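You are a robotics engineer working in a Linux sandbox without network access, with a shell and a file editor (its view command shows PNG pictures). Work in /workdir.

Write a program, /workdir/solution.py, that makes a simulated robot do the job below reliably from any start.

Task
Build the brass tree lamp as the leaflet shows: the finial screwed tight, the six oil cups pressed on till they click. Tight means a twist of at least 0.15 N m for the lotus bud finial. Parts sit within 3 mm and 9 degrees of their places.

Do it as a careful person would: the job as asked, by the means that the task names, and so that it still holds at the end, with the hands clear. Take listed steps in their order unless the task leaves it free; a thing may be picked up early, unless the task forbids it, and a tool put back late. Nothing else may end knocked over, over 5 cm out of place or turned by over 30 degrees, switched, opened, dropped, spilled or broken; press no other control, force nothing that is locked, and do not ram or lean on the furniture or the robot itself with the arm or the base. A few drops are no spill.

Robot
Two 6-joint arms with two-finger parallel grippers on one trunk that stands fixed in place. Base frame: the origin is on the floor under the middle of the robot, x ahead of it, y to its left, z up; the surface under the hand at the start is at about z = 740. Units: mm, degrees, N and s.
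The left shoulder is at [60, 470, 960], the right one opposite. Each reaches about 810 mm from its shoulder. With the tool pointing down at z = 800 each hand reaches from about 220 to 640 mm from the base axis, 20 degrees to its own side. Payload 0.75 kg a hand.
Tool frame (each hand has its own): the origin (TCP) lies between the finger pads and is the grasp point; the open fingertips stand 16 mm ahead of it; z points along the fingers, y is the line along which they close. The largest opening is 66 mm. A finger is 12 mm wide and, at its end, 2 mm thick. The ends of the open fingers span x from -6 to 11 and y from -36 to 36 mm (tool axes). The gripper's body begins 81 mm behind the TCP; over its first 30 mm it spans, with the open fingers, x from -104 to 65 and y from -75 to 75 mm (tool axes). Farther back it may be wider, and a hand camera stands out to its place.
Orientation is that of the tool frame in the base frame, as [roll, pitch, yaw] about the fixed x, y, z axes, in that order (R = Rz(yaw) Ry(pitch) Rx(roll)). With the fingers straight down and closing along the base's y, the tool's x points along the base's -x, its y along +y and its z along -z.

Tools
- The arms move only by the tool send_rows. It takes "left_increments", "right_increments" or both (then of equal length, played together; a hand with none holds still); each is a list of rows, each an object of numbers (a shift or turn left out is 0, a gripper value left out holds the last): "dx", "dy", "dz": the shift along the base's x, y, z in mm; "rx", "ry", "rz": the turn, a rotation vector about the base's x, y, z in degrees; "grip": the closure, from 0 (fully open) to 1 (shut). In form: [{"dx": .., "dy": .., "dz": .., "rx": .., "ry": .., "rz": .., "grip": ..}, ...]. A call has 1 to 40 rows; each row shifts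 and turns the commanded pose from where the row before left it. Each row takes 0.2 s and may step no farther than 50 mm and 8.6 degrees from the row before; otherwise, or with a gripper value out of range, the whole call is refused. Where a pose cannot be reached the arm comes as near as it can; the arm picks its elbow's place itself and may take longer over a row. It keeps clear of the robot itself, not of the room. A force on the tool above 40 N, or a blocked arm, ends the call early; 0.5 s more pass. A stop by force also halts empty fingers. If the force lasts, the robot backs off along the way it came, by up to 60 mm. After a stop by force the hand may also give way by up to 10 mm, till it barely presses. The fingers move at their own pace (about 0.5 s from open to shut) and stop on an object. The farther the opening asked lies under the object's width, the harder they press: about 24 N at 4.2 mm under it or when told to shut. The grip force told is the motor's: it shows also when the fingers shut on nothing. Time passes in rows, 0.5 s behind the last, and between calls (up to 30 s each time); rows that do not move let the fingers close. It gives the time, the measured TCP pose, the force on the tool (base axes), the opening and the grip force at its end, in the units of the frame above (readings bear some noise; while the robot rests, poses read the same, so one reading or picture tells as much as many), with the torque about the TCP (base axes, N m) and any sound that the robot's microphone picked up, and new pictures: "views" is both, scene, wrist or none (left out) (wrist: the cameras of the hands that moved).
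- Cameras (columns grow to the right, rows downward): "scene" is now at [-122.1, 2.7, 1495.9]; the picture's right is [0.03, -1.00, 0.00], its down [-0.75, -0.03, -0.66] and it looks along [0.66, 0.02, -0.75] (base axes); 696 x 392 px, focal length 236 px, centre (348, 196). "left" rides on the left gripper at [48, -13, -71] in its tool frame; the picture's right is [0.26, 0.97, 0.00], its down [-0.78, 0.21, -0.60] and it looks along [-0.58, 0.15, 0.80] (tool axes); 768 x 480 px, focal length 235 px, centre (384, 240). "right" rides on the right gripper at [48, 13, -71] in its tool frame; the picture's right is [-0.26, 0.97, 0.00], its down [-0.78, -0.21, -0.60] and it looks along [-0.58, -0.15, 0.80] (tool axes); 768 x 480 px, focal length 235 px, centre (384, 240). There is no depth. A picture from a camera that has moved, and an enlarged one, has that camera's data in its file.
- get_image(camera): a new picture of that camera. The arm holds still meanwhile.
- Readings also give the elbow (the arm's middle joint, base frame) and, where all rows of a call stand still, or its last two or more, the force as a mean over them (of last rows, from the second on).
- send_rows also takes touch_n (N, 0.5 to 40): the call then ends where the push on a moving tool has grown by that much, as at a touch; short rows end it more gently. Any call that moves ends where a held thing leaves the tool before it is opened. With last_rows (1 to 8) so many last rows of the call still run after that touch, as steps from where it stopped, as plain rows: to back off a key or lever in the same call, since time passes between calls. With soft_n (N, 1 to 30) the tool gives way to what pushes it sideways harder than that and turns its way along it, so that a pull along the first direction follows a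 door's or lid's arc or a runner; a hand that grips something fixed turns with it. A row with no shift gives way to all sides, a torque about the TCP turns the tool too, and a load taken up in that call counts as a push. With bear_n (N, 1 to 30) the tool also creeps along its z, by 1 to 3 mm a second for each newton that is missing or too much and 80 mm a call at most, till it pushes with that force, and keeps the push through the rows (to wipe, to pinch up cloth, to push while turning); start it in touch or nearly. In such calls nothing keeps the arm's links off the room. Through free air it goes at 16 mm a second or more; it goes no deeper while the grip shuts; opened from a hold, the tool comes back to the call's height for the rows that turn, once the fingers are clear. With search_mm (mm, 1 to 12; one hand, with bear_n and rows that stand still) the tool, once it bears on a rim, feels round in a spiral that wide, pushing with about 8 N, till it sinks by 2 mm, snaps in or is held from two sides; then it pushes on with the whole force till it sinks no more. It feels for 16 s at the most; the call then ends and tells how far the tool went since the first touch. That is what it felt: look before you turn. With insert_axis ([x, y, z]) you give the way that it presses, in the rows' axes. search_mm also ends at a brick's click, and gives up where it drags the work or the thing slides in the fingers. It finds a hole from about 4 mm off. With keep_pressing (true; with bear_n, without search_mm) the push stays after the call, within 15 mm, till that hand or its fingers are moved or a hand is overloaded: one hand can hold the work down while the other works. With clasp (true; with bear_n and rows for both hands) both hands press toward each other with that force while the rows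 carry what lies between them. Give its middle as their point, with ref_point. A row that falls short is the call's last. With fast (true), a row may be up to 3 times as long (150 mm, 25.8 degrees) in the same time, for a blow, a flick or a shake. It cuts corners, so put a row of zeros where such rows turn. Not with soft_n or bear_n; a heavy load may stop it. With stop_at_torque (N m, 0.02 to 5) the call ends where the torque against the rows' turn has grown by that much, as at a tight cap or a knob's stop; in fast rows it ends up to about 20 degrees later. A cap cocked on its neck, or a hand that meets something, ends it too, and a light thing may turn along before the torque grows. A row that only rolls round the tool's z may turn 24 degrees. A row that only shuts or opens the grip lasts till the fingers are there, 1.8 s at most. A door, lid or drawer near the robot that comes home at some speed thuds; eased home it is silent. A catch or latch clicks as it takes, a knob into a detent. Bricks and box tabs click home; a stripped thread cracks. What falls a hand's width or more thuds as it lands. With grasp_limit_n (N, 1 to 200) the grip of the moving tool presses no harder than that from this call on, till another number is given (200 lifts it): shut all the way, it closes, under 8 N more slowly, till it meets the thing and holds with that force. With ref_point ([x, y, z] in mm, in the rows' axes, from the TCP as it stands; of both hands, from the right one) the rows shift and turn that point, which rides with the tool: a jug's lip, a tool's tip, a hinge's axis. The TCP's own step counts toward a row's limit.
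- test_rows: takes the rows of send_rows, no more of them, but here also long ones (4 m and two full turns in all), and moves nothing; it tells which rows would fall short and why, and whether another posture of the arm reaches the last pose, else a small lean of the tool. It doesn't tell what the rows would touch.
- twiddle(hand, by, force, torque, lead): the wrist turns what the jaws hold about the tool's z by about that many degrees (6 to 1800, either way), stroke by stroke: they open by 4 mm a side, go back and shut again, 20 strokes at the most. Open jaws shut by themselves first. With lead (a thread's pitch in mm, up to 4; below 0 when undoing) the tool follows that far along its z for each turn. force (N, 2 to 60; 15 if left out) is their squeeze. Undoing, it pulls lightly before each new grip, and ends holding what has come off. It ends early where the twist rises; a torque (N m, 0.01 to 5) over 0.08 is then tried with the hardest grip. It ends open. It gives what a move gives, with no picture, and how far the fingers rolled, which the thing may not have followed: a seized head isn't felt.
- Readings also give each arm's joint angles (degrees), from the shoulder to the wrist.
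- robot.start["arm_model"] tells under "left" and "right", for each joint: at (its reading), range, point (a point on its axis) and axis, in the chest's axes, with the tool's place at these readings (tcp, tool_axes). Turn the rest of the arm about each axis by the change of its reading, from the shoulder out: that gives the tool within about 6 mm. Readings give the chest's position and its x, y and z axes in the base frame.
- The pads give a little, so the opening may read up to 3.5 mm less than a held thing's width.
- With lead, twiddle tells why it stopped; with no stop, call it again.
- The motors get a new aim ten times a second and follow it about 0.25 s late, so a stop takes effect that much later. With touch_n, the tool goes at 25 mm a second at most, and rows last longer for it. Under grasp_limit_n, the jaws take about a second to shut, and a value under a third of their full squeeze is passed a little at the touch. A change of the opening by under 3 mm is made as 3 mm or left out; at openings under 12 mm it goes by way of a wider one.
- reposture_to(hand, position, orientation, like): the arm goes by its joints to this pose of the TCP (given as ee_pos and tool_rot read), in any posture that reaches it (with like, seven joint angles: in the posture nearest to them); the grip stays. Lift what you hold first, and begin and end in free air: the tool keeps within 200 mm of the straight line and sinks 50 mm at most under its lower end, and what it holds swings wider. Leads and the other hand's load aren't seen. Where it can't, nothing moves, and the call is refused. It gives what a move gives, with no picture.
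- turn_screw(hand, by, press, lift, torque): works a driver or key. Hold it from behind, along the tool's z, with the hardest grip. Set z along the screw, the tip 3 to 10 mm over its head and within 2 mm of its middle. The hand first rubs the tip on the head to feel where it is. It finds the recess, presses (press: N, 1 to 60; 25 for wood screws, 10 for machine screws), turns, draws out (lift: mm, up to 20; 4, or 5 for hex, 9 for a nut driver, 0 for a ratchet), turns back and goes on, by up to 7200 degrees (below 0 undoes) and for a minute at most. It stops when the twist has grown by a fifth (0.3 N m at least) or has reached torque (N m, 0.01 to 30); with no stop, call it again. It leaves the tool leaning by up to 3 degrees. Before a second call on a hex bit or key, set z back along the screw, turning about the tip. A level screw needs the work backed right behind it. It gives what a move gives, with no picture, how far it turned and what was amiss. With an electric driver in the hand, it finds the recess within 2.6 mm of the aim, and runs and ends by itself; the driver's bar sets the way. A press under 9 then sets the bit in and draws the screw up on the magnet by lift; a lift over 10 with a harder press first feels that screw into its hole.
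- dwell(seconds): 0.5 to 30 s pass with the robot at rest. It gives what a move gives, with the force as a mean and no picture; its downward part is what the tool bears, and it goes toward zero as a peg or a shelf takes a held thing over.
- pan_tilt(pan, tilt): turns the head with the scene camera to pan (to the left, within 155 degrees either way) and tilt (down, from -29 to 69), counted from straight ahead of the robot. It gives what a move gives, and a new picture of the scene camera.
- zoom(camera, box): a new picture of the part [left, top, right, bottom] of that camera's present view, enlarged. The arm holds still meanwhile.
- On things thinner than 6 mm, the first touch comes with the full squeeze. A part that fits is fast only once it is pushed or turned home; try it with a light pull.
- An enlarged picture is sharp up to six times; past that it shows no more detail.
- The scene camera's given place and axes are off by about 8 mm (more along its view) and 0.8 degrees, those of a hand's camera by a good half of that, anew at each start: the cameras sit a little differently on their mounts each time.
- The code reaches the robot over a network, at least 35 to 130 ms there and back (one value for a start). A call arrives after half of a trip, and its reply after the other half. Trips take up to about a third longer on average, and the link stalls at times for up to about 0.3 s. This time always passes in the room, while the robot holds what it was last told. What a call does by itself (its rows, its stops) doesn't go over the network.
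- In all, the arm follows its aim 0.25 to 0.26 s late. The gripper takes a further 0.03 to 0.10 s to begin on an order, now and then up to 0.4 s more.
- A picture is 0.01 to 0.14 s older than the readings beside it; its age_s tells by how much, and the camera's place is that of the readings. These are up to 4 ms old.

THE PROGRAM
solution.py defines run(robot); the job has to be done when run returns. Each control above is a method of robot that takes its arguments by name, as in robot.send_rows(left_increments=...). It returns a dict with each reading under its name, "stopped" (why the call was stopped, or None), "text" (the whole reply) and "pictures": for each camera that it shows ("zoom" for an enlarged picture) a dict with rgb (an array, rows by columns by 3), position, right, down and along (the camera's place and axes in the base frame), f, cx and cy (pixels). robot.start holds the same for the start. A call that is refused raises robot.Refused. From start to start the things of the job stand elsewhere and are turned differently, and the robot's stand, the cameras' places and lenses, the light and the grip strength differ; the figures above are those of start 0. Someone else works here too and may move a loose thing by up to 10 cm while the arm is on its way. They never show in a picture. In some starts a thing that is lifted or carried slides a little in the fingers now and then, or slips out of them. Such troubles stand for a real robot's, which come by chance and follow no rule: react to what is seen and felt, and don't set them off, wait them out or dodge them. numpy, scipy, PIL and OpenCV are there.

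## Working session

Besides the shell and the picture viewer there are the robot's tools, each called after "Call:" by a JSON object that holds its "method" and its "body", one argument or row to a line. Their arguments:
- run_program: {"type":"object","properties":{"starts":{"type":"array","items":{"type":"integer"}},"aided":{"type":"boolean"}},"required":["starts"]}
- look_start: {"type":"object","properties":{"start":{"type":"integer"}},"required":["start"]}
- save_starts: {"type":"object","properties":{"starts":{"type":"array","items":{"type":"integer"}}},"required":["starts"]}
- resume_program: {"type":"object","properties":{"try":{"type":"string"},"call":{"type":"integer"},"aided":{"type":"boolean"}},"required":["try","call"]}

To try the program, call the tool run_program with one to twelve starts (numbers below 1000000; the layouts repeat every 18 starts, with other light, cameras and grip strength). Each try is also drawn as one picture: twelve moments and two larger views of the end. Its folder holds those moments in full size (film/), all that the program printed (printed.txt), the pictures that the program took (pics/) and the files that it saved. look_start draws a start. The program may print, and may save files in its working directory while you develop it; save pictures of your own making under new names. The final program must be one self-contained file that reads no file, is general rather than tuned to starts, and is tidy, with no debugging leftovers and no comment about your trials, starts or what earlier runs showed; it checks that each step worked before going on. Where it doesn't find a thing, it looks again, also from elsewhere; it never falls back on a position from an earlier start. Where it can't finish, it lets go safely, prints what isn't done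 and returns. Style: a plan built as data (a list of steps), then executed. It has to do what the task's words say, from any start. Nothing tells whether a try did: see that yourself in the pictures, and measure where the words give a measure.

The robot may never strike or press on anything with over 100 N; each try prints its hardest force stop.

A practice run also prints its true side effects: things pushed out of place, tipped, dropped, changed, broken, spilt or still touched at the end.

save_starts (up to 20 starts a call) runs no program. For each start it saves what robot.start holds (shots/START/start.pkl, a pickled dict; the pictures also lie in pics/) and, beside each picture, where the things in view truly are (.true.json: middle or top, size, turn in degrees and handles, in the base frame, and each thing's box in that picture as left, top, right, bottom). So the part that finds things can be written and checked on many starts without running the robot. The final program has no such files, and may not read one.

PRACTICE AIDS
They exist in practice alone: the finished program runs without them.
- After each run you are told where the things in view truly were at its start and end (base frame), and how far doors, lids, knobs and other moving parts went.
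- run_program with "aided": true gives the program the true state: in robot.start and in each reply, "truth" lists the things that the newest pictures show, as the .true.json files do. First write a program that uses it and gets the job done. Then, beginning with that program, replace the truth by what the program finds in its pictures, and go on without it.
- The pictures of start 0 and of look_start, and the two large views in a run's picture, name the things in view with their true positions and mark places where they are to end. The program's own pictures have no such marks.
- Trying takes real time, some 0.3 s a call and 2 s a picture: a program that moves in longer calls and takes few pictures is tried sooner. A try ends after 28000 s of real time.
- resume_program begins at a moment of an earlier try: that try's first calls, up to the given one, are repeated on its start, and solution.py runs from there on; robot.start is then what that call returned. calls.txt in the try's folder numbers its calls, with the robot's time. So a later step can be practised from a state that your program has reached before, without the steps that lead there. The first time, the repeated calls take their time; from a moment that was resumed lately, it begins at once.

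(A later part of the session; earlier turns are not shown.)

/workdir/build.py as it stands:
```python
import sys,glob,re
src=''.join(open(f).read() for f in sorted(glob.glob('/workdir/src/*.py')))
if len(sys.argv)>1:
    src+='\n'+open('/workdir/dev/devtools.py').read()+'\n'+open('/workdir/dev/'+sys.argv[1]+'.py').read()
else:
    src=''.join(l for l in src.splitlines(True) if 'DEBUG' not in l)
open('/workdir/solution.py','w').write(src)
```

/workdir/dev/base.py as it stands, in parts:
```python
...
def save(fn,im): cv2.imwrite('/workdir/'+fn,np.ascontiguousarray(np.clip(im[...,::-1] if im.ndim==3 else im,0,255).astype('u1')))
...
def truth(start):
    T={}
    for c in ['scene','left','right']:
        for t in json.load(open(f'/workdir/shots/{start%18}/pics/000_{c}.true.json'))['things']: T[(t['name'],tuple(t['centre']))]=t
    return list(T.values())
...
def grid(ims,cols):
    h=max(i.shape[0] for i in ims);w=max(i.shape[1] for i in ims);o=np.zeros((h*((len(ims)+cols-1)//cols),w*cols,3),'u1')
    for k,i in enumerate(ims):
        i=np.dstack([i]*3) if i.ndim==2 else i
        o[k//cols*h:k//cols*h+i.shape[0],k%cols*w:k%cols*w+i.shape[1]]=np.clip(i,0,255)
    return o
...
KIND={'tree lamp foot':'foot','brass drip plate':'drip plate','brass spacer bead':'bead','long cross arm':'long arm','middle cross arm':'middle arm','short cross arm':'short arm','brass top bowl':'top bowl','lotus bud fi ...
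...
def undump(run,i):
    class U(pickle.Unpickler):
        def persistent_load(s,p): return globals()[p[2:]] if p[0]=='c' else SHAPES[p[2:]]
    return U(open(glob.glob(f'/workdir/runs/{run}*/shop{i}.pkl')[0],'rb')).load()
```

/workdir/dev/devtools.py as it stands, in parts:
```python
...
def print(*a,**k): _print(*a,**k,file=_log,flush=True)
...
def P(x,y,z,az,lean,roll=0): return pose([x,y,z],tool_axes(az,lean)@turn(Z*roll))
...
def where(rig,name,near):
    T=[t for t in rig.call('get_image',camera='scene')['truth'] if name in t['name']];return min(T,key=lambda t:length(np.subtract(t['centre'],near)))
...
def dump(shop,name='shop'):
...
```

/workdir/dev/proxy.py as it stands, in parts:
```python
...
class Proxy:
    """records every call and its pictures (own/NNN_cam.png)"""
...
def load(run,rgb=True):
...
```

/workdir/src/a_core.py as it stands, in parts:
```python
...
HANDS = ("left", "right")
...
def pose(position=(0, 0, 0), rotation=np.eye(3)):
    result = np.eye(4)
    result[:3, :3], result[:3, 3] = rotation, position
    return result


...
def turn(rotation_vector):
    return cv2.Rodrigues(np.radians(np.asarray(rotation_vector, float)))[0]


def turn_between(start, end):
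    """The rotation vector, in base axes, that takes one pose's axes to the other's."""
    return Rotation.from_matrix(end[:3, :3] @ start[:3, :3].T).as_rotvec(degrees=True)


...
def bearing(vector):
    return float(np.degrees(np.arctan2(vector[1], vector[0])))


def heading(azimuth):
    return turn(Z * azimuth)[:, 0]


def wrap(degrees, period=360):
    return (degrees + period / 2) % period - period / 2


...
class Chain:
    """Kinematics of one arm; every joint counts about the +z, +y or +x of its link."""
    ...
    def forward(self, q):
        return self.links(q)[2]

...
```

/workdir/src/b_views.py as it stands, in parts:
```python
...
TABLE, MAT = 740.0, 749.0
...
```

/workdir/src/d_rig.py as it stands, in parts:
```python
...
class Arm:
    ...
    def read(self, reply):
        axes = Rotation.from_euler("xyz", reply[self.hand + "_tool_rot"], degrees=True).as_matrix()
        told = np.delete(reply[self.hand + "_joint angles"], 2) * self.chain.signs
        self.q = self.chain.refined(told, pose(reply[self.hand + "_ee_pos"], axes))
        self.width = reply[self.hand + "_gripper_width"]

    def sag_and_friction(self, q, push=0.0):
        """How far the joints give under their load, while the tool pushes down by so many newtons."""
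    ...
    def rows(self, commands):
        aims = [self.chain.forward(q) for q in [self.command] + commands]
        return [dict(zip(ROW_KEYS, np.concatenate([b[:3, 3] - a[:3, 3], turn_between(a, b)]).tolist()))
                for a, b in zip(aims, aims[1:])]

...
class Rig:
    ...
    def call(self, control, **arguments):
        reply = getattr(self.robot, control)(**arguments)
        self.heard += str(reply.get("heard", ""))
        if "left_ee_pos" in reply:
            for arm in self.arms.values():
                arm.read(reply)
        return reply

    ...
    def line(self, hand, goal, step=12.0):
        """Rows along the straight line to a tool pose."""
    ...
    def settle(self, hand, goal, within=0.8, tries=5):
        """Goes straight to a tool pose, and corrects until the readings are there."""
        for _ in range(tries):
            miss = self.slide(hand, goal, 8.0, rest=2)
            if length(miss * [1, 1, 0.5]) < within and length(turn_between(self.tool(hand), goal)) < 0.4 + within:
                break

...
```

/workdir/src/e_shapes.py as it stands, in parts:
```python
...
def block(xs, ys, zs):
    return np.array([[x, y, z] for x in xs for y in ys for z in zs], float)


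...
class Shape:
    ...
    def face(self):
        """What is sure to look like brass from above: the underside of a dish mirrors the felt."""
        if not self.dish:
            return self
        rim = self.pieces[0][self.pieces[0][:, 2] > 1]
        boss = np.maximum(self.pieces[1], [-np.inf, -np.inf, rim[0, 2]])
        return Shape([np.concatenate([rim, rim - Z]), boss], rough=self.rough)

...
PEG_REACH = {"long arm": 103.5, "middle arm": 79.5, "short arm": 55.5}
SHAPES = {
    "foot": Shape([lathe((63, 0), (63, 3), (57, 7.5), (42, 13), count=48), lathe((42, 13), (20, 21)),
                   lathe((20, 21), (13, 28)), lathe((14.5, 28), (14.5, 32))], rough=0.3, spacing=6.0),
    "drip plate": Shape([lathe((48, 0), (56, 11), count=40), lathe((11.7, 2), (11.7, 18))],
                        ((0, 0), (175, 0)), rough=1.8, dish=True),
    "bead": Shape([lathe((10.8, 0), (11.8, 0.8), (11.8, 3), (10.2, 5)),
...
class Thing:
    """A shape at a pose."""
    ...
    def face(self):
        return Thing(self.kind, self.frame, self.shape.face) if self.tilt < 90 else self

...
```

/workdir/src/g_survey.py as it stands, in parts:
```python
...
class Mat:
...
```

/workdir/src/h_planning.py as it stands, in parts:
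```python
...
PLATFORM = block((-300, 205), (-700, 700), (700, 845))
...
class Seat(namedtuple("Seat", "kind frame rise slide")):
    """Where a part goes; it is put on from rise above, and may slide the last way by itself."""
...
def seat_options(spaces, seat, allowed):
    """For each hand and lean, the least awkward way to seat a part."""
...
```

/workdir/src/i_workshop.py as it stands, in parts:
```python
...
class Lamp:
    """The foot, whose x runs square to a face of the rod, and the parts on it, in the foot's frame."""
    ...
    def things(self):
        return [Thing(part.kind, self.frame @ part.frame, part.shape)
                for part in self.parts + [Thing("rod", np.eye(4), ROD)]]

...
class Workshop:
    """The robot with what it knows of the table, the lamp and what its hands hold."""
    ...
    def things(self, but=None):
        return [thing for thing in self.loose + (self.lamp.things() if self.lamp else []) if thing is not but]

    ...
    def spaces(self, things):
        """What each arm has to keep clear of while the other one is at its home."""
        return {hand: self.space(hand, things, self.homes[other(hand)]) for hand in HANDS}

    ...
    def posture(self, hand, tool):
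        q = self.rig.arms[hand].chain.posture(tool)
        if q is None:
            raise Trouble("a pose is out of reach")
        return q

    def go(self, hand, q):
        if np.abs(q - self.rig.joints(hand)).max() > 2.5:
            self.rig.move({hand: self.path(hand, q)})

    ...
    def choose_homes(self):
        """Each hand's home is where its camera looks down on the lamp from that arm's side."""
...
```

```bash
cd /workdir/dev && cat t19.py; python3 t19.py 016 right 0 | head -34
```

```text
from base import *
L=load(sys.argv[1],rgb=False);h=sys.argv[2];arm=Arm(h,L[0]['r']);T=arm.chain.forward(arm.command);qc=arm.command;n0=int(sys.argv[3])
for e in L[1:]:
    if 'r' not in e or 'left_ee_pos' not in e['r']: continue
    q0=arm.q;arm.read(e['r']);rows=e['kw'].get(h+'_increments',[]);qc0=qc
    for r in rows:
        T=pose(T[:3,3]+[r.get(k,0) for k in ROW_KEYS[:3]],turn([r.get(k,0) for k in ROW_KEYS[3:]])@T[:3,:3]);qc=arm.chain.nearest(T,qc)
    sag,band=arm.sag_and_friction(arm.q)
    f=lambda v:' '.join('%6.2f'%x for x in v)
    if e['n']>=n0: print(e['n'],'%5.1f'%e['r']['time_s'],'%2d'%len(rows),'dcmd',f((qc-qc0)[:3]),'dq',f((arm.q-q0)[:3]),'off',f(qc-arm.q+sag),'band %.2f'%band[1])
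7  74.8 17 dcmd  20.28  56.98 -31.73 dq  20.17  57.31 -32.18 off   0.11   0.46   0.37  -0.16   0.36   0.12 band 1.21
8  75.9  2 dcmd   0.00   0.00   0.00 dq   0.01   0.03  -0.06 off   0.11   0.43   0.43  -0.06   0.36   0.13 band 1.21
9  77.1  3 dcmd  -0.28  -0.91  -0.18 dq  -0.03   0.02  -0.04 off  -0.15  -0.50   0.30   0.39   0.66  -0.27 band 1.21
12  79.2  7 dcmd  -1.76   5.86  -2.55 dq  -1.76   5.02  -2.98 off  -0.15   0.38   0.72  -0.36   0.01   0.69 band 1.23
14  80.7  4 dcmd  -0.37   1.72  -1.33 dq  -0.48   1.61  -1.29 off  -0.03   0.50   0.68  -0.47   0.27   1.01 band 1.24
15  81.8  3 dcmd   0.28   0.14   1.08 dq   0.09   0.30   0.25 off   0.16   0.33   1.51  -0.34   0.42   0.40 band 1.23
16  83.0  3 dcmd  -0.54   0.90  -1.75 dq  -0.06   0.84  -1.09 off  -0.32   0.40   0.85  -0.58  -0.31   0.36 band 1.24
17  84.2  3 dcmd  -0.20   0.09   1.05 dq  -0.31   0.09   0.39 off  -0.21   0.40   1.51  -0.42  -0.04   0.36 band 1.24
18  85.3  3 dcmd   0.28  -0.19  -1.08 dq   0.03   0.02  -0.73 off   0.04   0.20   1.16  -0.61   0.28   0.59 band 1.24
19  86.5  3 dcmd   0.08  -0.41   0.87 dq   0.04  -0.01   0.68 off   0.08  -0.22   1.34  -0.31   0.13   0.33 band 1.24
20  87.6  3 dcmd   0.04  -0.34  -1.04 dq   0.13   0.03  -0.68 off  -0.01  -0.57   0.98  -0.23  -0.34   0.24 band 1.24
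21  88.8  2 dcmd   0.00   0.00   0.00 dq  -0.02  -0.02  -0.04 off   0.01  -0.55   1.02  -0.11  -0.13   0.15 band 1.24
22  90.0  3 dcmd  -0.28  -4.15   1.70 dq  -0.15  -1.87   1.13 off  -0.13  -2.84   1.60  -0.29   0.44  -0.01 band 1.24
23  91.7  6 dcmd   2.57  -6.69   4.78 dq   2.20  -6.81   4.95 off   0.24  -2.77   1.43  -0.27   0.67   0.15 band 1.21
24  99.0 29 dcmd -12.63  -2.84 -30.67 dq -12.34  -4.81 -31.01 off  -0.04  -0.69   1.86   0.76  -0.65  -0.89 band 1.26
25 100.1  3 dcmd  -0.28  -2.40   2.96 dq  -0.01  -0.01   3.00 off  -0.31  -3.08   1.82   0.66  -0.55  -0.40 band 1.26
26 101.5  4 dcmd  -0.02  -0.91  -0.01 dq  -0.05  -0.63   0.03 off  -0.29  -3.37   1.78   0.22  -0.54  -0.39 band 1.26
27 102.7  3 dcmd   0.28  -0.31   0.01 dq  -0.00  -0.59  -0.01 off  -0.00  -3.10   1.80   0.67  -0.78  -0.26 band 1.26
28 103.8  3 dcmd   0.03   2.58   0.41 dq  -0.01  -0.02   0.18 off   0.04  -0.50   2.03   0.30  -1.05  -0.32 band 1.26
32 105.5  4 dcmd   0.30   1.01  -1.76 dq   0.34   0.75  -0.99 off   0.00  -0.23   1.26   0.44  -0.45  -0.44 band 1.26
33 106.6  3 dcmd  -0.32   0.30   0.20 dq  -0.02   0.37   0.02 off  -0.29  -0.29   1.45   0.98  -0.40  -0.71 band 1.26
37 108.0  3 dcmd  -0.11   0.02   1.19 dq  -0.12   0.13   0.99 off  -0.29  -0.39   1.64   0.48  -0.46  -0.30 band 1.26
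38 109.2  3 dcmd   0.07  -1.33  -0.98 dq  -0.02   0.00  -0.18 off  -0.20  -1.72   0.84   0.15  -0.36  -0.02 band 1.26
39 110.4  3 dcmd   0.21  -1.09  -0.44 dq   0.01  -0.02  -0.54 off   0.01  -2.79   0.93   0.46  -0.59  -0.13 band 1.26
40 111.9  5 dcmd   0.02   1.85   2.95 dq  -0.02  -0.04   2.23 off   0.05  -0.91   1.65   0.80  -0.69  -0.40 band 1.26
42 113.6  5 dcmd   0.00   1.06   1.72 dq   0.04   0.14   1.83 off   0.00   0.01   1.54   0.80  -0.54  -0.48 band 1.26
44 115.6  7 dcmd  -0.07   0.71   2.17 dq  -0.00   0.77   1.97 off  -0.06  -0.04   1.73   0.99  -0.64  -0.75 band 1.26
46 117.6  7 dcmd  -0.03   1.94   3.26 dq   0.01   1.84   3.48 off  -0.10   0.06   1.50   0.81  -0.39  -0.55 band 1.27
48 119.6  7 dcmd  -0.14   2.57   2.14 dq  -0.02   2.84   1.58 off  -0.22  -0.20   2.05   0.98  -0.65  -0.75 band 1.27
50 121.7  7 dcmd   0.10   3.12   1.12 dq  -0.01   2.73   1.77 off  -0.11   0.19   1.39   0.39  -0.33  -0.20 band 1.28
52 123.7  7 dcmd   0.13   3.81  -0.74 dq  -0.02   4.24  -0.44 off   0.05  -0.21   1.07   0.99  -0.51  -0.51 band 1.28
54 125.3  2 dcmd   0.00   0.00   0.00 dq   0.00   0.03  -0.00 off   0.05  -0.25   1.08   1.10  -0.53  -0.70 band 1.28
55 126.9  5 dcmd  -4.02  -9.19  12.02 dq  -3.79  -7.25  11.70 off  -0.17  -2.28   1.37   0.17  -0.19  -0.11 band 1.23
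56 129.9 12 dcmd  -4.15 -55.42  34.67 dq  -4.00 -56.75  35.57 off  -0.33  -1.79   0.53  -0.31   0.69   0.34 band 0.82Traceback (most recent call last):
  File "/workdir/dev/t19.py", line 10, in <module>
    if e['n']>=n0: print(e['n'],'%5.1f'%e['r']['time_s'],'%2d'%len(rows),'dcmd',f((qc-qc0)[:3]),'dq',f((arm.q-q0)[:3]),'off',f(qc-arm.q+sag),'band %.2f'%band[1])
                   ~~~~~^^^^^^^^^^^^^^^^^^^^^^^^^^^^^^^^^^^^^^^^^^^^^^^^^^^^^^^^^^^^^^^^^^^^^^^^^^^^^^^^^^^^^^^^^^^^^^^^^^^^^^^^^^^^^^^^^^^^^^^^^^^^^^^^^^^^^^^^^
BrokenPipeError: [Errno 32] Broken pipe
```

```bash
cd /workdir && cat > dev/exp8.py <<'E'
def run(robot):
    shop=undump('/workdir/runs/015_start5/shop0.pkl');shop.rig.robot=Proxy(robot);rig=shop.rig
    goals={'left':P(480,90,960,-30,45),'right':P(450,-150,900,70,50)}
    for h in HANDS: shop.go(h,shop.posture(h,goals[h]))
    rec=[]
    amp=np.array([0.6,2.4,1.1,0.9,0.9,0.9])
    def step(d,n):
        kw={}
        for h in HANDS:
            a=rig.arms[h];c=[a.command+d*(i+1)/n for i in range(n)];kw[h+'_increments']=a.rows(c+[c[-1]]);a.command=c[-1]
        rig.call('send_rows',**kw);rec.append((n,[(rig.arms[h].command.copy(),rig.arms[h].q.copy()) for h in HANDS]))
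    step(amp,6)
    for sgn in (-1,1,-1,1):
        for i in range(16): step(sgn*amp/8,1)
    rng=np.random.default_rng(0);here=amp.copy()
    for n in (1,4,1,4,8):
        for i in range(16):
            to=-np.sign(here)*amp*rng.uniform(0.35,1.0,6);step(to-here,n);here=to
    pickle.dump(rec,open('rec.pkl','wb'))
E
python3 build.py exp8
```

```text
(no output)
```

Call:
{"method": "resume_program", "body": {
  "try": "015_start5",
  "call": 24
}}

```text
start 5: the program crashed; ended at 138 s after 68 calls; force stops 0; side effects: none; picture: runs/017_start5/film.png
truly, at the start (base frame, mm): tree lamp foot middle [529.0, 3.0, 864.0], turned -111.0 degrees; brass drip plate middle [590.0, -155.0, 758.0], turned -90.0 degrees; brass spacer bead middle [579.0, 367.0, 762.0], turned 76.0 degrees; long cross arm middle [510.0, 145.0, 761.0], turned 0.0 degrees; brass spacer bead middle [454.0, 306.0, 762.0], turned -139.0 degrees; middle cross arm middle [525.0, 215.0, 761.0], turned 0.0 degrees; brass spacer bead middle [497.0, 360.0, 762.0], turned -101.0 degrees; short cross arm middle [605.0, 294.0, 761.0], turned 179.0 degrees; brass spacer bead middle [349.0, 269.0, 762.0], turned 77.0 degrees; brass top bowl middle [584.0, -285.0, 757.0], turned 18.0 degrees; lotus bud finial middle [584.0, -368.0, 762.0], turned -72.0 degrees; brass oil cup middle [416.0, -393.0, 755.0], turned 0.0 degrees; brass oil cup middle [466.0, -262.0, 762.0], turned 42.0 degrees; brass oil cup middle [473.0, -402.0, 754.0], turned -101.0 degrees; brass oil cup middle [468.0, -189.0, 762.0], turned -30.0 degrees; brass oil cup middle [389.0, -17.0, 762.0], turned -154.0 degrees
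truly, at the end (base frame, mm): tree lamp foot middle [529.0, 3.0, 864.0], turned -111.0 degrees; brass drip plate middle [590.0, -155.0, 758.0], turned -90.0 degrees; brass spacer bead middle [579.0, 367.0, 762.0], turned 76.0 degrees; long cross arm middle [510.0, 145.0, 761.0], turned 0.0 degrees; brass spacer bead middle [454.0, 306.0, 762.0], turned -139.0 degrees; middle cross arm middle [525.0, 215.0, 761.0], turned 0.0 degrees; brass spacer bead middle [497.0, 360.0, 762.0], turned -101.0 degrees; short cross arm middle [605.0, 294.0, 761.0], turned 179.0 degrees; brass spacer bead middle [349.0, 269.0, 762.0], turned 77.0 degrees; brass top bowl middle [584.0, -285.0, 757.0], turned 18.0 degrees; lotus bud finial middle [584.0, -368.0, 762.0], turned -72.0 degrees; brass oil cup middle [416.0, -393.0, 755.0], turned 0.0 degrees; brass oil cup middle [466.0, -262.0, 762.0], turned 42.0 degrees; brass oil cup middle [473.0, -402.0, 754.0], turned -101.0 degrees; brass oil cup middle [468.0, -189.0, 762.0], turned -30.0 degrees; brass oil cup middle [389.0, -17.0, 762.0], turned -154.0 degrees
Traceback (most recent call last):
  File "solution.py", line 1746, in run
    to=-np.sign(here)*amp*rng.uniform(0.35,1.0,6);step(to-here,n);here=to
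                                                  ~~~~^^^^^^^^^^^
  File "solution.py", line 1739, in step
    rig.call('send_rows',**kw);rec.append((n,[(rig.arms[h].command.copy(),rig.arms[h].q.copy()) for h in HANDS]))
    ~~~~~~~~^^^^^^^^^^^^^^^^^^
  File "solution.py", line 486, in call
    reply = getattr(self.robot, control)(**arguments)
  File "/workdir/dev/proxy.py", line 15, in call
    t=time.time();r=fn(**kw);s._n+=1;s._rec(name,kw,r,time.time()-t);return r
                    ~~^^^^^^
Refused: row 1 steps farther than a row can; nothing moved
```

```bash
cd /workdir && sed -i 's/for n in (1,4,1,4,8):/for n in (2,4,2,4,8):/; s/    pickle.dump(rec,open(.rec.pkl.,.wb.))/    pickle.dump(rec,open("rec.pkl","wb"))/' dev/exp8.py && python3 build.py exp8
```

```text
(no output)
```

Call:
{"method": "resume_program", "body": {
  "try": "015_start5",
  "call": 24
}}

```text
start 5: the program ran to its end; ended at 264 s after 147 calls; force stops 0; side effects: none; picture: runs/018_start5/film.png
truly, at the start (base frame, mm): tree lamp foot middle [529.0, 3.0, 864.0], turned -111.0 degrees; brass drip plate middle [590.0, -155.0, 758.0], turned -90.0 degrees; brass spacer bead middle [579.0, 367.0, 762.0], turned 76.0 degrees; long cross arm middle [510.0, 145.0, 761.0], turned 0.0 degrees; brass spacer bead middle [454.0, 306.0, 762.0], turned -139.0 degrees; middle cross arm middle [525.0, 215.0, 761.0], turned 0.0 degrees; brass spacer bead middle [497.0, 360.0, 762.0], turned -101.0 degrees; short cross arm middle [605.0, 294.0, 761.0], turned 179.0 degrees; brass spacer bead middle [349.0, 269.0, 762.0], turned 77.0 degrees; brass top bowl middle [584.0, -285.0, 757.0], turned 18.0 degrees; lotus bud finial middle [584.0, -368.0, 762.0], turned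 -72.0 degrees; brass oil cup middle [416.0, -393.0, 755.0], turned 0.0 degrees; brass oil cup middle [466.0, -262.0, 762.0], turned 42.0 degrees; brass oil cup middle [473.0, -402.0, 754.0], turned -101.0 degrees; brass oil cup middle [468.0, -189.0, 762.0], turned -30.0 degrees; brass oil cup middle [389.0, -17.0, 762.0], turned -154.0 degrees
truly, at the end (base frame, mm): tree lamp foot middle [529.0, 3.0, 864.0], turned -111.0 degrees; brass drip plate middle [590.0, -155.0, 758.0], turned -90.0 degrees; brass spacer bead middle [579.0, 367.0, 762.0], turned 76.0 degrees; long cross arm middle [510.0, 145.0, 761.0], turned 0.0 degrees; brass spacer bead middle [454.0, 306.0, 762.0], turned -139.0 degrees; middle cross arm middle [525.0, 215.0, 761.0], turned 0.0 degrees; brass spacer bead middle [497.0, 360.0, 762.0], turned -101.0 degrees; short cross arm middle [605.0, 294.0, 761.0], turned 179.0 degrees; brass spacer bead middle [349.0, 269.0, 762.0], turned 77.0 degrees; brass top bowl middle [584.0, -285.0, 757.0], turned 18.0 degrees; lotus bud finial middle [584.0, -368.0, 762.0], turned -72.0 degrees; brass oil cup middle [416.0, -393.0, 755.0], turned 0.0 degrees; brass oil cup middle [466.0, -262.0, 762.0], turned 42.0 degrees; brass oil cup middle [473.0, -402.0, 754.0], turned -101.0 degrees; brass oil cup middle [468.0, -189.0, 762.0], turned -30.0 degrees; brass oil cup middle [389.0, -17.0, 762.0], turned -154.0 degrees
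```

```bash
cd /workdir/dev && cat > t23.py <<'E'
from base import *
rec=pickle.load(open(glob.glob('/workdir/runs/018*/rec.pkl')[0],'rb'))
ims=[]
for h in range(2):
  C=np.array([r[1][h][0] for r in rec]);Q=np.array([r[1][h][1] for r in rec]);N=np.array([r[0] for r in rec]);print(Q[0])
  for j in range(6):
    im=np.full((330,330,3),255,'u1');c=C[:,j]-C[:65,j].mean();o=C[:,j]-Q[:,j];m=o[:65].mean();s=300/(c.max()-c.min());so=300/(o.max()-o.min())
    pt=lambda i:(int(165+c[i]*s),int(165-(o[i]-(o.max()+o.min())/2)*so))
    for k in np.arange(-4,4,.1): y=int(165-(k-(o.max()+o.min())/2)*so);cv2.line(im,(0,y),(330,y),(235,235,235))
    for i in range(1,65): cv2.line(im,pt(i-1),pt(i),(0,0,0),1)
    for i in range(65,len(rec)): cv2.circle(im,pt(i),2,{2:(255,0,0),4:(0,160,0),8:(0,0,255)}[N[i]],-1)
    cv2.putText(im,f'q{j+1} off {o.min():.2f}..{o.max():.2f}',(5,15),0,.45,(0,0,0));ims.append(im)
save('m.png',grid(ims,4))
E
python3 t23.py
```

```text
[-46.16  21.4   95.35  30.    24.72 -34.92]
[  28.46   21.36  113.55   77.38   32.01 -102.81]
```

View /workdir/m.png

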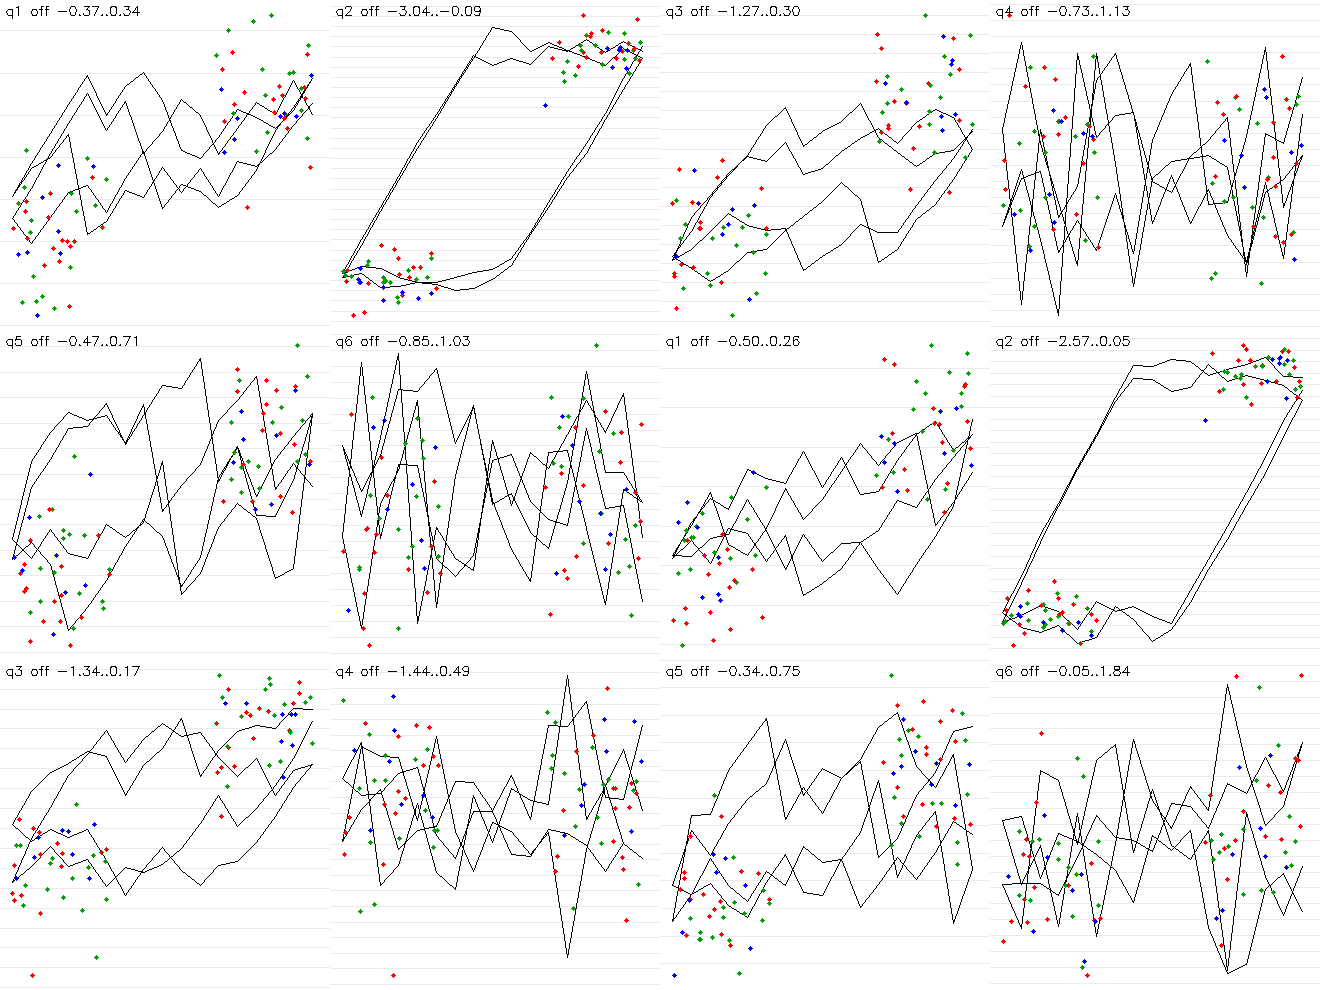

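```bash
cd /workdir/dev && cat > t23.py <<'E'
from base import *
rec=pickle.load(open(glob.glob('/workdir/runs/018*/rec.pkl')[0],'rb'));st=load('018',rgb=False)[0]['r']
for h in range(2):
  ch=Chain(HANDS[h],load('015',rgb=False)[0]['r'])
  C=np.array([r[1][h][0] for r in rec]);Q=np.array([r[1][h][1] for r in rec]);N=np.array([r[0] for r in rec])
  o=(C-Q)[65:];sg=np.sign(np.diff(C[64:,1]));res=o.copy()
  for s in(1,-1): res[sg==s]-=o[sg==s].mean(0)
  print('half band',(o[sg==1].mean(0)-o[sg==-1].mean(0))/2,'sd',res.std(0));print(np.corrcoef(res.T))
  q=Q.mean(0);T=ch.forward(q)
  e=np.array([np.r_[(ch.forward(q+r)-T)[:3,3],turn_between(T,ch.forward(q+r))] for r in res]);print('task sd',e.std(0));print('tool axes',(e[:,:3]@T[:3,:3]).std(0),(e[:,3:]@T[:3,:3]).std(0))
  for n in(2,4,8): print(n,e[N[65:]==n].std(0))
  print(np.corrcoef(np.c_[e[:,:3]@T[:3,:3],e[:,3:]@T[:3,:3]].T))
E
python3 t23.py
```

```text
half band [ 0.16  1.12  0.36 -0.03  0.26  0.08] sd [0.1  0.16 0.21 0.37 0.17 0.41]
[[ 1.   -0.02  0.03 -0.64 -0.38  0.65]
 [-0.02  1.   -0.64  0.04  0.09 -0.07]
 [ 0.03 -0.64  1.    0.22 -0.51 -0.2 ]
 [-0.64  0.04  0.22  1.   -0.18 -0.95]
 [-0.38  0.09 -0.51 -0.18  1.    0.16]
 [ 0.65 -0.07 -0.2  -0.95  0.16  1.  ]]
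task sd [0.75 0.73 1.15 0.14 0.14 0.11]
tool axes [1.07 0.64 0.92] [0.1  0.15 0.13]
2 [0.73 0.72 1.17 0.13 0.12 0.08]
4 [0.73 0.69 0.81 0.14 0.14 0.12]
8 [0.72 0.79 1.42 0.14 0.16 0.12]
[[ 1.    0.06  0.33 -0.1   0.7   0.14]
 [ 0.06  1.   -0.02  0.08  0.06 -0.1 ]
 [ 0.33 -0.02  1.   -0.1   0.32 -0.05]
 [-0.1   0.08 -0.1   1.   -0.02 -0.11]
 [ 0.7   0.06  0.32 -0.02  1.    0.13]
 [ 0.14 -0.1  -0.05 -0.11  0.13  1.  ]]
half band [ 0.17  1.06  0.36 -0.01  0.24  0.16] sd [0.11 0.13 0.17 0.36 0.15 0.36]
[[ 1.   -0.18  0.05 -0.02 -0.74  0.19]
 [-0.18  1.   -0.44  0.11  0.22 -0.12]
 [ 0.05 -0.44  1.    0.67 -0.24 -0.66]
 [-0.02  0.11  0.67  1.   -0.13 -0.9 ]
 [-0.74  0.22 -0.24 -0.13  1.    0.02]
 [ 0.19 -0.12 -0.66 -0.9   0.02  1.  ]]
task sd [0.69 0.64 0.88 0.12 0.13 0.12]
tool axes [0.86 0.7  0.67] [0.11 0.12 0.15]
2 [0.62 0.67 0.85 0.12 0.11 0.15]
4 [0.66 0.6  0.78 0.12 0.14 0.11]
8 [0.81 0.57 1.09 0.12 0.17 0.1 ]
[[ 1.    0.07  0.31 -0.25  0.28  0.23]
 [ 0.07  1.    0.12 -0.18  0.03  0.01]
 [ 0.31  0.12  1.   -0.17  0.22  0.17]
 [-0.25 -0.18 -0.17  1.   -0.06 -0.12]
 [ 0.28  0.03  0.22 -0.06  1.   -0.2 ]
 [ 0.23  0.01  0.17 -0.12 -0.2   1.  ]]
```

```bash
cd /workdir
cat > dev/ed.py <<'E'
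def sub(f,a,b,n=1):
    f='/workdir/src/'+[x for x in __import__('os').listdir('/workdir/src') if x.startswith(f)][0]
    s=open(f).read(); assert a in s,(f,a); open(f,'w').write(s.replace(a,b,n))
E
cd dev && python3 - <<'E'
from ed import sub
sub('d','[0.14, 0.4, 0.44, 0.25, 0.28, 0.28]','[0.15, 0.4, 0.38, 0.1, 0.25, 0.12]')
sub('d','''        """Takes what friction can't explain of the miss, after a move in free air, for a lasting error."""
        sag, band = self.sag_and_friction(self.q)
        play, went = np.clip(self.command - self.q + sag, -band, band), self.q - before
        dragged = (np.abs(went) > 0.15) & (np.sign(went) * play > 0.5 * band)
        self.command = self.q - sag + np.where(dragged, np.sign(went) * band, play)
''','''        """Of the miss that friction can't explain after a move in free air, a part is there to stay."""
        sag, band = self.sag_and_friction(self.q)
        lead = self.command - self.q + sag
        share = np.interp(np.abs(self.q - before).max(), [2, 15], [0.55, 0.9])
        self.command = self.command - share * (lead - np.clip(lead, -band, band))
''')
sub('d','def settle(self, hand, goal, within=0.8, tries=5):','def settle(self, hand, goal, within=1.0, tries=5):')
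E
python3 t19.py 016 right 0 2>/dev/null | sed -n 34,60p;python3 t19.py 016 left 60 2>/dev/null | head -30
```

```text
56 129.9 12 dcmd  -4.15 -55.42  34.67 dq  -4.00 -56.75  35.57 off  -0.33  -1.79   0.53  -0.31   0.69   0.34 band 0.82
57 131.1  2 dcmd   0.00   0.00   0.00 dq  -0.14  -0.06   0.24 off  -0.19  -1.73   0.29  -0.47   0.70   0.67 band 0.82
64 136.8  0 dcmd   0.00   0.00   0.00 dq  -0.08  -0.18   0.18 off  -0.11  -1.55   0.11  -0.50   0.68   0.67 band 0.81
65 137.9  0 dcmd   0.00   0.00   0.00 dq  -0.02  -0.02   0.02 off  -0.09  -1.53   0.09  -0.55   0.67   0.70 band 0.81
66 139.1  0 dcmd   0.00   0.00   0.00 dq  -0.01  -0.02   0.02 off  -0.08  -1.51   0.08  -0.55   0.66   0.70 band 0.81
69 141.2  0 dcmd   0.00   0.00   0.00 dq  -0.01  -0.04   0.02 off  -0.08  -1.47   0.05  -0.55   0.65   0.70 band 0.81
70 142.4  0 dcmd   0.00   0.00   0.00 dq  -0.00  -0.03   0.04 off  -0.07  -1.44   0.01  -0.55   0.67   0.70 band 0.81
73 143.9  0 dcmd   0.00   0.00   0.00 dq  -0.01  -0.01  -0.00 off  -0.06  -1.43   0.01  -0.55   0.66   0.70 band 0.81
74 145.1  0 dcmd   0.00   0.00   0.00 dq   0.00  -0.02   0.00 off  -0.06  -1.41   0.01  -0.55   0.65   0.70 band 0.81
75 146.2  0 dcmd   0.00   0.00   0.00 dq  -0.01  -0.01   0.01 off  -0.05  -1.40  -0.00  -0.54   0.66   0.70 band 0.81
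76 147.6  0 dcmd   0.00   0.00   0.00 dq   0.00  -0.02   0.00 off  -0.05  -1.38  -0.01  -0.54   0.65   0.70 band 0.81
77 149.3  0 dcmd   0.00   0.00   0.00 dq  -0.01  -0.04   0.02 off  -0.04  -1.34  -0.02  -0.56   0.66   0.71 band 0.81
78 159.2  0 dcmd   0.00   0.00   0.00 dq   0.01  -0.17   0.03 off  -0.05  -1.17  -0.06  -0.57   0.70   0.68 band 0.81
79 159.9  0 dcmd   0.00   0.00   0.00 dq  -0.01   0.00  -0.00 off  -0.04  -1.18  -0.05  -0.58   0.69   0.69 band 0.81
80 161.1  0 dcmd   0.00   0.00   0.00 dq  -0.01  -0.01  -0.00 off  -0.03  -1.16  -0.05  -0.58   0.68   0.70 band 0.81
81 162.2  0 dcmd   0.00   0.00   0.00 dq   0.00  -0.02   0.00 off  -0.03  -1.14  -0.06  -0.58   0.67   0.69 band 0.81
82 163.4  0 dcmd   0.00   0.00   0.00 dq  -0.00  -0.01  -0.01 off  -0.03  -1.14  -0.05  -0.58   0.67   0.69 band 0.81
85 164.8  0 dcmd   0.00   0.00   0.00 dq  -0.00  -0.01  -0.01 off  -0.03  -1.13  -0.04  -0.58   0.66   0.69 band 0.81
86 165.9  0 dcmd   0.00   0.00   0.00 dq  -0.00  -0.01  -0.01 off  -0.03  -1.12  -0.04  -0.58   0.66   0.69 band 0.81
89 167.3  0 dcmd   0.00   0.00   0.00 dq  -0.00  -0.03   0.03 off  -0.03  -1.09  -0.07  -0.58   0.66   0.69 band 0.81
90 168.4  0 dcmd   0.00   0.00   0.00 dq   0.00  -0.02   0.00 off  -0.03  -1.07  -0.07  -0.58   0.65   0.68 band 0.81
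91 170.0  0 dcmd   0.00   0.00   0.00 dq  -0.02  -0.02   0.02 off  -0.01  -1.05  -0.09  -0.62   0.66   0.76 band 0.81
93 171.6  0 dcmd   0.00   0.00   0.00 dq  -0.00  -0.01  -0.01 off  -0.01  -1.04  -0.08  -0.62   0.66   0.75 band 0.81
95 173.6  0 dcmd   0.00   0.00   0.00 dq  -0.00  -0.02  -0.01 off  -0.01  -1.02  -0.07  -0.62   0.65   0.75 band 0.81
97 175.7  0 dcmd   0.00   0.00   0.00 dq   0.02  -0.04   0.02 off  -0.02  -0.99  -0.09  -0.60   0.66   0.73 band 0.81
99 177.5  0 dcmd   0.00   0.00   0.00 dq  -0.02  -0.02   0.02 off  -0.01  -0.97  -0.10  -0.65   0.66   0.76 band 0.81
101 179.3  0 dcmd   0.00   0.00   0.00 dq  -0.00  -0.01  -0.01 off  -0.00  -0.96  -0.10  -0.65   0.66   0.75 band 0.81
64 136.8 11 dcmd  14.67  42.13 -12.48 dq  14.52  41.35 -12.30 off   0.29   0.60   0.30  -0.29   0.37   0.32 band 1.13
65 137.9  2 dcmd   0.00   0.00   0.00 dq   0.01   0.21  -0.27 off   0.28   0.39   0.57  -0.27   0.08   0.31 band 1.13
66 139.1  3 dcmd  -0.12   0.41  -0.33 dq   0.01   0.64  -0.57 off   0.15   0.17   0.82   0.00  -0.46   0.14 band 1.14
69 141.2  7 dcmd  -2.48   4.33  -1.84 dq  -2.35   4.03  -1.72 off   0.02   0.49   0.68   0.04  -0.30   0.38 band 1.15
70 142.4  3 dcmd   0.14   0.34   0.88 dq  -0.01   0.53   0.02 off   0.17   0.30   1.54  -0.06  -0.13   0.17 band 1.15
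73 143.9  4 dcmd  -0.81   1.08   0.19 dq  -0.55   0.93   0.34 off  -0.09   0.45   1.38  -0.26  -0.23   0.41 band 1.15
74 145.1  3 dcmd  -0.40   0.79   0.06 dq  -0.42   0.71   0.13 off  -0.06   0.52   1.31  -0.02  -0.22   0.27 band 1.14
75 146.2  2 dcmd   0.00   0.00   0.00 dq  -0.01   0.03   0.01 off  -0.06   0.49   1.30  -0.08  -0.25   0.53 band 1.14
76 147.6  4 dcmd   0.31  -4.92   0.83 dq  -0.01  -1.85   0.09 off   0.26  -2.58   2.05  -0.00  -0.20   0.11 band 1.14
77 149.3  6 dcmd   2.19  -3.02  -4.30 dq   2.12  -3.17  -3.13 off   0.34  -2.42   0.90   0.12   0.05   0.28 band 1.15
78 159.2 40 dcmd -55.13  -3.74 -28.06 dq -54.52  -6.49 -27.13 off  -0.27   0.55   0.12   0.49  -0.11  -0.64 band 1.26
79 159.9  1 dcmd   0.00   0.00   0.00 dq  -0.00   0.04  -0.08 off  -0.27   0.51   0.20   0.51  -0.08  -0.66 band 1.26
80 161.1  3 dcmd  -0.05  -2.43   3.00 dq  -0.03  -0.01   2.28 off  -0.29  -1.91   0.92   0.52  -0.08  -0.67 band 1.26
81 162.2  3 dcmd  -0.02  -0.81   0.68 dq  -0.01  -0.35   0.18 off  -0.31  -2.38   1.42   0.50  -0.07  -0.68 band 1.26
82 163.4  3 dcmd  -0.02  -0.47   0.50 dq  -0.03  -0.57   0.80 off  -0.30  -2.28   1.12   0.39  -0.06  -0.16 band 1.25
85 164.8  3 dcmd   0.38   3.40  -0.79 dq   0.08   0.36   0.50 off  -0.00   0.76  -0.17   0.25   0.14  -0.01 band 1.25
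86 165.9  3 dcmd   0.03   0.61  -0.86 dq   0.04   0.61  -0.61 off  -0.02   0.77  -0.42  -0.34   0.68   0.43 band 1.26
89 167.3  3 dcmd   0.15   0.18  -0.46 dq   0.25   0.23  -0.74 off  -0.12   0.73  -0.13   0.05   0.62  -0.22 band 1.26
90 168.4  3 dcmd  -0.28  -0.57   0.87 dq   0.00   0.02   0.06 off  -0.40   0.15   0.68   0.55   0.11  -0.21 band 1.26
91 170.0  5 dcmd  -0.12   0.81   1.83 dq  -0.13   0.34   1.67 off  -0.39   0.61   0.83   0.37   0.02  -0.44 band 1.26
93 171.6  5 dcmd   0.17   0.42   1.55 dq   0.01   0.52   1.36 off  -0.23   0.50   1.02   0.40   0.15  -0.58 band 1.26
95 173.6  7 dcmd   0.00   0.80   2.02 dq   0.02   0.81   1.69 off  -0.25   0.50   1.34   0.52  -0.14  -0.72 band 1.26
97 175.7  7 dcmd  -0.17   2.09   2.99 dq  -0.11   1.97   3.66 off  -0.31   0.62   0.66  -0.18   0.06   0.08 band 1.27
99 177.5  6 dcmd   0.28   2.70   1.90 dq   0.13   2.75   1.74 off  -0.16   0.58   0.81  -0.06   0.28  -0.10 band 1.27
101 179.3  6 dcmd  -0.28   3.24   0.88 dq  -0.03   3.30   0.57 off  -0.41   0.53   1.11   0.08   0.05  -0.23 band 1.28
103 181.2  6 dcmd   0.00   3.62  -0.95 dq  -0.02   3.76  -0.28 off  -0.39   0.41   0.42   0.19  -0.09  -0.54 band 1.28
105 182.4  2 dcmd   0.00   0.00   0.00 dq  -0.02   0.06  -0.10 off  -0.37   0.35   0.52  -0.11   0.14  -0.06 band 1.28
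106 183.9  5 dcmd  -3.71  -8.73  11.30 dq  -3.71  -6.46  10.60 off  -0.37  -2.01   1.20   0.23   0.74  -0.48 band 1.24
107 188.5 19 dcmd  45.69 -43.80  21.30 dq  45.09 -44.51  21.79 off   0.23  -1.90   0.75   0.11   0.53  -0.23 band 0.93
108 189.7  2 dcmd   0.00   0.00   0.00 dq   0.01  -0.10   0.07 off   0.22  -1.81   0.68   0.01   0.50  -0.21 band 0.93
```

```bash
cd /workdir/dev && cat > lay.py <<'E'
from base import *
def true_thing(t):
    k=KIND[t['name']];sh=SHAPES[k]
    if k=='foot': return Thing(k,pose([*t['centre'][:2],749],turn(Z*t['yaw'])))
    if k in PEG_REACH: R=turn(Z*t['yaw'])
    elif t['tilt']>30: R=turn(Z*t['yaw'])@turn(Y*t['tilt'])
    elif t['tilt']>3: R=turn(X*t['tilt'])
    else: R=turn(Z*t['yaw'])
    return Thing(k,pose(t['centre']-R@sh.middle,R))
class Stub: pass
def fake_shop(s):
    r=Stub();r.start=pickle.load(open(f'/workdir/shots/{s}/start.pkl','rb'));shop=Workshop(r);T=[true_thing(t) for t in truth(s)]
    v=shop.rig.lenses['scene'];shop.mat=Mat([v]);shop.leaflet=[]
    c=shop.mat.centre;fx=c[0]+shop.mat.half.min()+30
    shop.leaflet=[np.array([[fx+b,c[1]+e,h] for e in(-200,200) for b,h in((-5,TABLE),(45,985),(250,TABLE))])]
    shop.furniture=Shape([block((0,1200),(-900,900),(600,TABLE)),PLATFORM,shop.mat.piece]+shop.leaflet)
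    shop.lamp=Lamp([t for t in T if t.kind=='foot'][0].frame);shop.loose=[t for t in T if t.kind!='foot'];shop.choose_homes()
    return shop
STACK=[('drip plate',32,0),('bead',50,0),('long arm',76,0),('bead',92,0),('middle arm',118,90),('bead',134,0),('short arm',160,0),('bead',176,0),('top bowl',202,0),('finial',218,0)]
E
cat > t24.py <<'E'
from lay import *
for s in map(int,sys.argv[1:]):
  shop=fake_shop(s);shop.loose=[];f0=shop.lamp.frame
  print(s,f0[:2,3],shop.mat.centre.round(),(2*shop.mat.half).round())
  for yaw in sorted((0,90),key=lambda y:-abs((f0@pose(rotation=turn(Z*y)))[1,0])):
    shop.lamp=Lamp(f0@pose(rotation=turn(Z*yaw)));out=[]
    shop.lamp.parts+=[Thing(k,pose(Z*h,turn(Z*y))) for k,h,y in STACK]
    for k,h,y in STACK[2:8:2]:
      for sd in sorted((1,-1),key=lambda sd:-sd*(shop.lamp.frame[:3,:3]@heading(y))[0]):
        loc=pose(Z*(h+16)+sd*PEG_REACH[k]*heading(y));seat=Seat('cup',shop.lamp.frame@loc,9,0)
        o=seat_options(shop.spaces(shop.things()),seat,[(h_,l) for h_ in HANDS for l in range(-30,121,15)])
        out.append(' '.join(f"{h_[0]}{min(l)}..{max(l)}" for h_ in HANDS if (l:=[b for a,b in o if a==h_]))+'(%.1f)'%min([x.cost for x in o.values()]+[99]))
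        shop.lamp.parts.append(Thing('cup',loc))
    print('   %4d'%wrap(bearing(shop.lamp.frame[:3,0]),180),' | '.join(out),flush=True)
E
(python3 t24.py 0 1 2 3 4 5 6 7 8 > a.txt & python3 t24.py 9 10 11 12 13 14 15 16 17 > b.txt; wait); cat a.txt b.txt
```

```text
0 [463. 141.] [435. 146.] [314. 773.]
     87 l-30..105(1.1) | l-30..90 r-30..105(1.1) | l45..90(2.0) | l-30..90 r45..90(1.0) | l-30..105(1.1) | l-15..15 r45..105(1.4)
     -3 l60..60(3.0) | l-30..90 r30..90(1.0) | l-30..105(1.0) | l-30..105 r-30..105(1.2) | l-15..15(2.0) | l-30..105 r60..105(1.0)
1 [518.  42.] [494.  48.] [322. 785.]
     89 l-30..105(1.1) | r-30..105(1.1) | (99.0) | l-30..120 r-30..105(1.0) | l-30..120(1.3) | r-30..105(1.3)
     -1 (99.0) | l-30..105 r-30..105(1.1) | l-30..120(1.0) | l75..75 r-30..105(1.0) | (99.0) | l-30..105 r-30..105(1.2)
2 [480.  15.] [474.  32.] [323. 792.]
    -90 r-30..105(1.1) | l-30..105(1.1) | l75..90 r75..75(2.0) | l-30..90 r-30..90(1.0) | r-30..105(1.2) | l-30..105(1.2)
      0 (99.0) | l-30..105 r-30..105(1.1) | l-30..120(1.0) | l75..75 r-30..120(1.0) | (99.0) | l-30..105 r-30..105(1.2)
3 [460.  28.] [422.  23.] [312. 771.]
     89 l-30..105(1.1) | r-30..105(1.1) | l75..90 r75..90(2.0) | l-30..90 r-30..90(1.0) | l-30..105(1.1) | r-30..105(1.2)
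     -1 (99.0) | l-30..105 r-30..105(1.1) | l-30..105(1.0) | l75..90 r-30..120(1.0) | (99.0) | l-30..105 r-30..105(1.2)
4 [478.  24.] [441.  54.] [317. 780.]
    -90 r-30..105(1.1) | l-30..105(1.1) | l75..90 r75..75(2.0) | l-30..90 r-30..90(1.0) | r-30..105(1.2) | l-30..105(1.2)
      0 (99.0) | l-30..105 r-30..105(1.1) | l-30..120(1.0) | l75..75 r-30..120(1.0) | (99.0) | l-30..105 r-30..105(1.2)
5 [529.   3.] [494.   3.] [778. 323.]
     69 l-30..105(1.1) | l60..75 r-30..105(1.1) | r60..90(1.5) | l-30..120 r-30..105(1.0) | l-30..105(1.7) | r-30..105(1.1)
    -21 r60..75(1.8) | l-30..105 r-30..90(1.1) | l-30..105(1.1) | l60..90 r-30..120(1.0) | (99.0) | l-30..105 r45..105(1.1)
6 [478. -70.] [456. -68.] [319. 779.]
    -90 r-30..105(1.1) | l-30..105 r60..75(1.1) | r60..90(2.0) | l-30..90 r-30..90(1.0) | r-30..105(1.1) | l-30..105(1.3)
      0 r60..75(1.7) | l-30..105 r-30..105(1.1) | l-30..120 r60..90(1.0) | r-30..105(1.0) | (99.0) | l-30..105 r-30..105(1.1)
7 [376. 115.] [449. 105.] [792. 321.]
    -72 l-30..75 r-30..105(1.1) | l-30..90(1.0) | l-30..105(1.2) | l-30..75 r-30..120(1.0) | l-15..15 r-30..120(1.4) | l-30..105(1.0)
     18 l-30..105(1.2) | l-30..60 r-30..105(1.0) | l0..90 r-30..120(1.0) | l-30..105(0.9) | l-30..60(1.2) | l-30..105 r-30..105(1.2)
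8 [473.  13.] [437.  10.] [314. 776.]
    -90 r-30..105(1.1) | l-30..105(1.1) | l75..90 r75..75(2.0) | l-30..90 r-30..90(1.0) | r-30..105(1.2) | l-30..105(1.2)
      0 (99.0) | l-30..105 r-30..105(1.1) | l-30..120(1.0) | l75..75 r-30..120(1.0) | (99.0) | l-30..105 r-30..105(1.2)
9 [ 431. -126.] [440. -89.] [315. 777.]
     81 l-30..105 r-30..90(1.1) | r-30..105(1.0) | r-30..105(1.4) | l-30..105 r-30..90(1.0) | l-30..105 r-15..15(1.4) | r-30..90(1.0)
     -9 r-30..105(1.4) | l-30..90 r-30..75(1.0) | l-30..105 r45..90(1.1) | r-30..105(1.0) | r-15..15(1.7) | l45..105 r-30..90(1.1)
10 [473. -44.] [514. -33.] [784. 322.]
     59 l-30..105(1.2) | l60..90 r-30..105(1.1) | r-30..105(1.3) | l-30..120 r-30..90(1.0) | l45..105(1.8) | r-30..105(1.0)
    -31 r-30..105(1.3) | l-30..105 r-30..90(1.1) | l-30..105(1.2) | l60..90 r-30..105(1.0) | (99.0) | l-30..105 r-30..105(1.1)
11 [468.  33.] [440.  18.] [764. 306.]
     84 l-30..105(1.1) | l60..75 r-30..105(1.1) | l75..75 r75..90(2.1) | l-30..105 r-30..90(1.0) | l-30..105(1.2) | r-30..105(1.1)
     -6 (99.0) | l-30..105 r-30..105(1.1) | l-30..120(1.0) | l60..90 r-30..120(1.0) | (99.0) | l-30..105 r-30..105(1.1)
12 [484. -72.] [442. -33.] [314. 777.]
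    -86 r-30..105(1.1) | l-30..105 r60..90(1.1) | r75..90(2.0) | l-30..90 r-30..105(1.0) | r-30..105(1.2) | l-30..105(1.2)
      3 (99.0) | l-30..105 r-30..105(1.1) | r-30..105(1.0) | l-30..120 r45..90(1.0) | (99.0) | l45..105 r-30..105(1.1)
13 [462.  89.] [421.  94.] [767. 308.]
    -90 l45..90 r-30..105(1.1) | l-30..105(1.1) | l75..90(2.0) | l-30..90 r-30..90(1.0) | l-15..15 r-30..105(1.3) | l-30..105(1.1)
      0 (99.0) | l-30..90 r-30..105(1.1) | l-30..105(1.0) | l45..90 r-30..120(1.0) | l-15..15(2.4) | l-30..105 r45..105(1.1)
14 [ 479. -160.] [ 462. -188.] [788. 321.]
    -89 r-30..105(1.1) | l-30..90 r-30..105(1.2) | r45..90(1.5) | l45..105 r-30..90(1.0) | r-30..105(1.1) | l45..105 r-15..15(1.5)
      1 r60..75(1.7) | l45..90 r-30..90(1.0) | r-30..105(1.0) | l45..105 r-30..105(1.2) | r-15..15(2.0) | l60..75 r-30..105(1.0)
15 [527.   1.] [489.   1.] [762. 305.]
    -90 r-30..105(1.1) | l-30..105(1.1) | (99.0) | l-30..120 r-30..120(1.0) | r-30..120(1.3) | l-30..120(1.4)
      0 (99.0) | l-30..105 r-30..105(1.1) | l-30..120(1.0) | r-30..120(1.0) | (99.0) | l-30..105 r-30..105(1.4)
16 [414.  34.] [486.  38.] [770. 307.]
     80 l-30..105(1.1) | l45..90 r-30..105(1.1) | l60..90 r45..90(1.5) | l-30..90 r-30..90(1.0) | l-30..105(1.1) | l15..15 r-30..105(1.1)
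    -10 l60..75 r45..90(1.4) | l-30..105 r-30..75(1.1) | l-30..105(1.0) | l45..90 r-30..120(1.0) | (99.0) | l-30..105 r-30..105(1.1)
17 [530. -35.] [500. -33.] [329. 785.]
    -90 r-30..105(1.1) | l-30..105(1.1) | (99.0) | l-30..105 r-30..120(1.0) | r-30..120(1.3) | l-30..105(1.4)
      0 (99.0) | l-30..105 r-30..105(1.1) | l-30..105(1.1) | r-30..120(1.0) | (99.0) | l-30..105 r-30..105(1.2)
```

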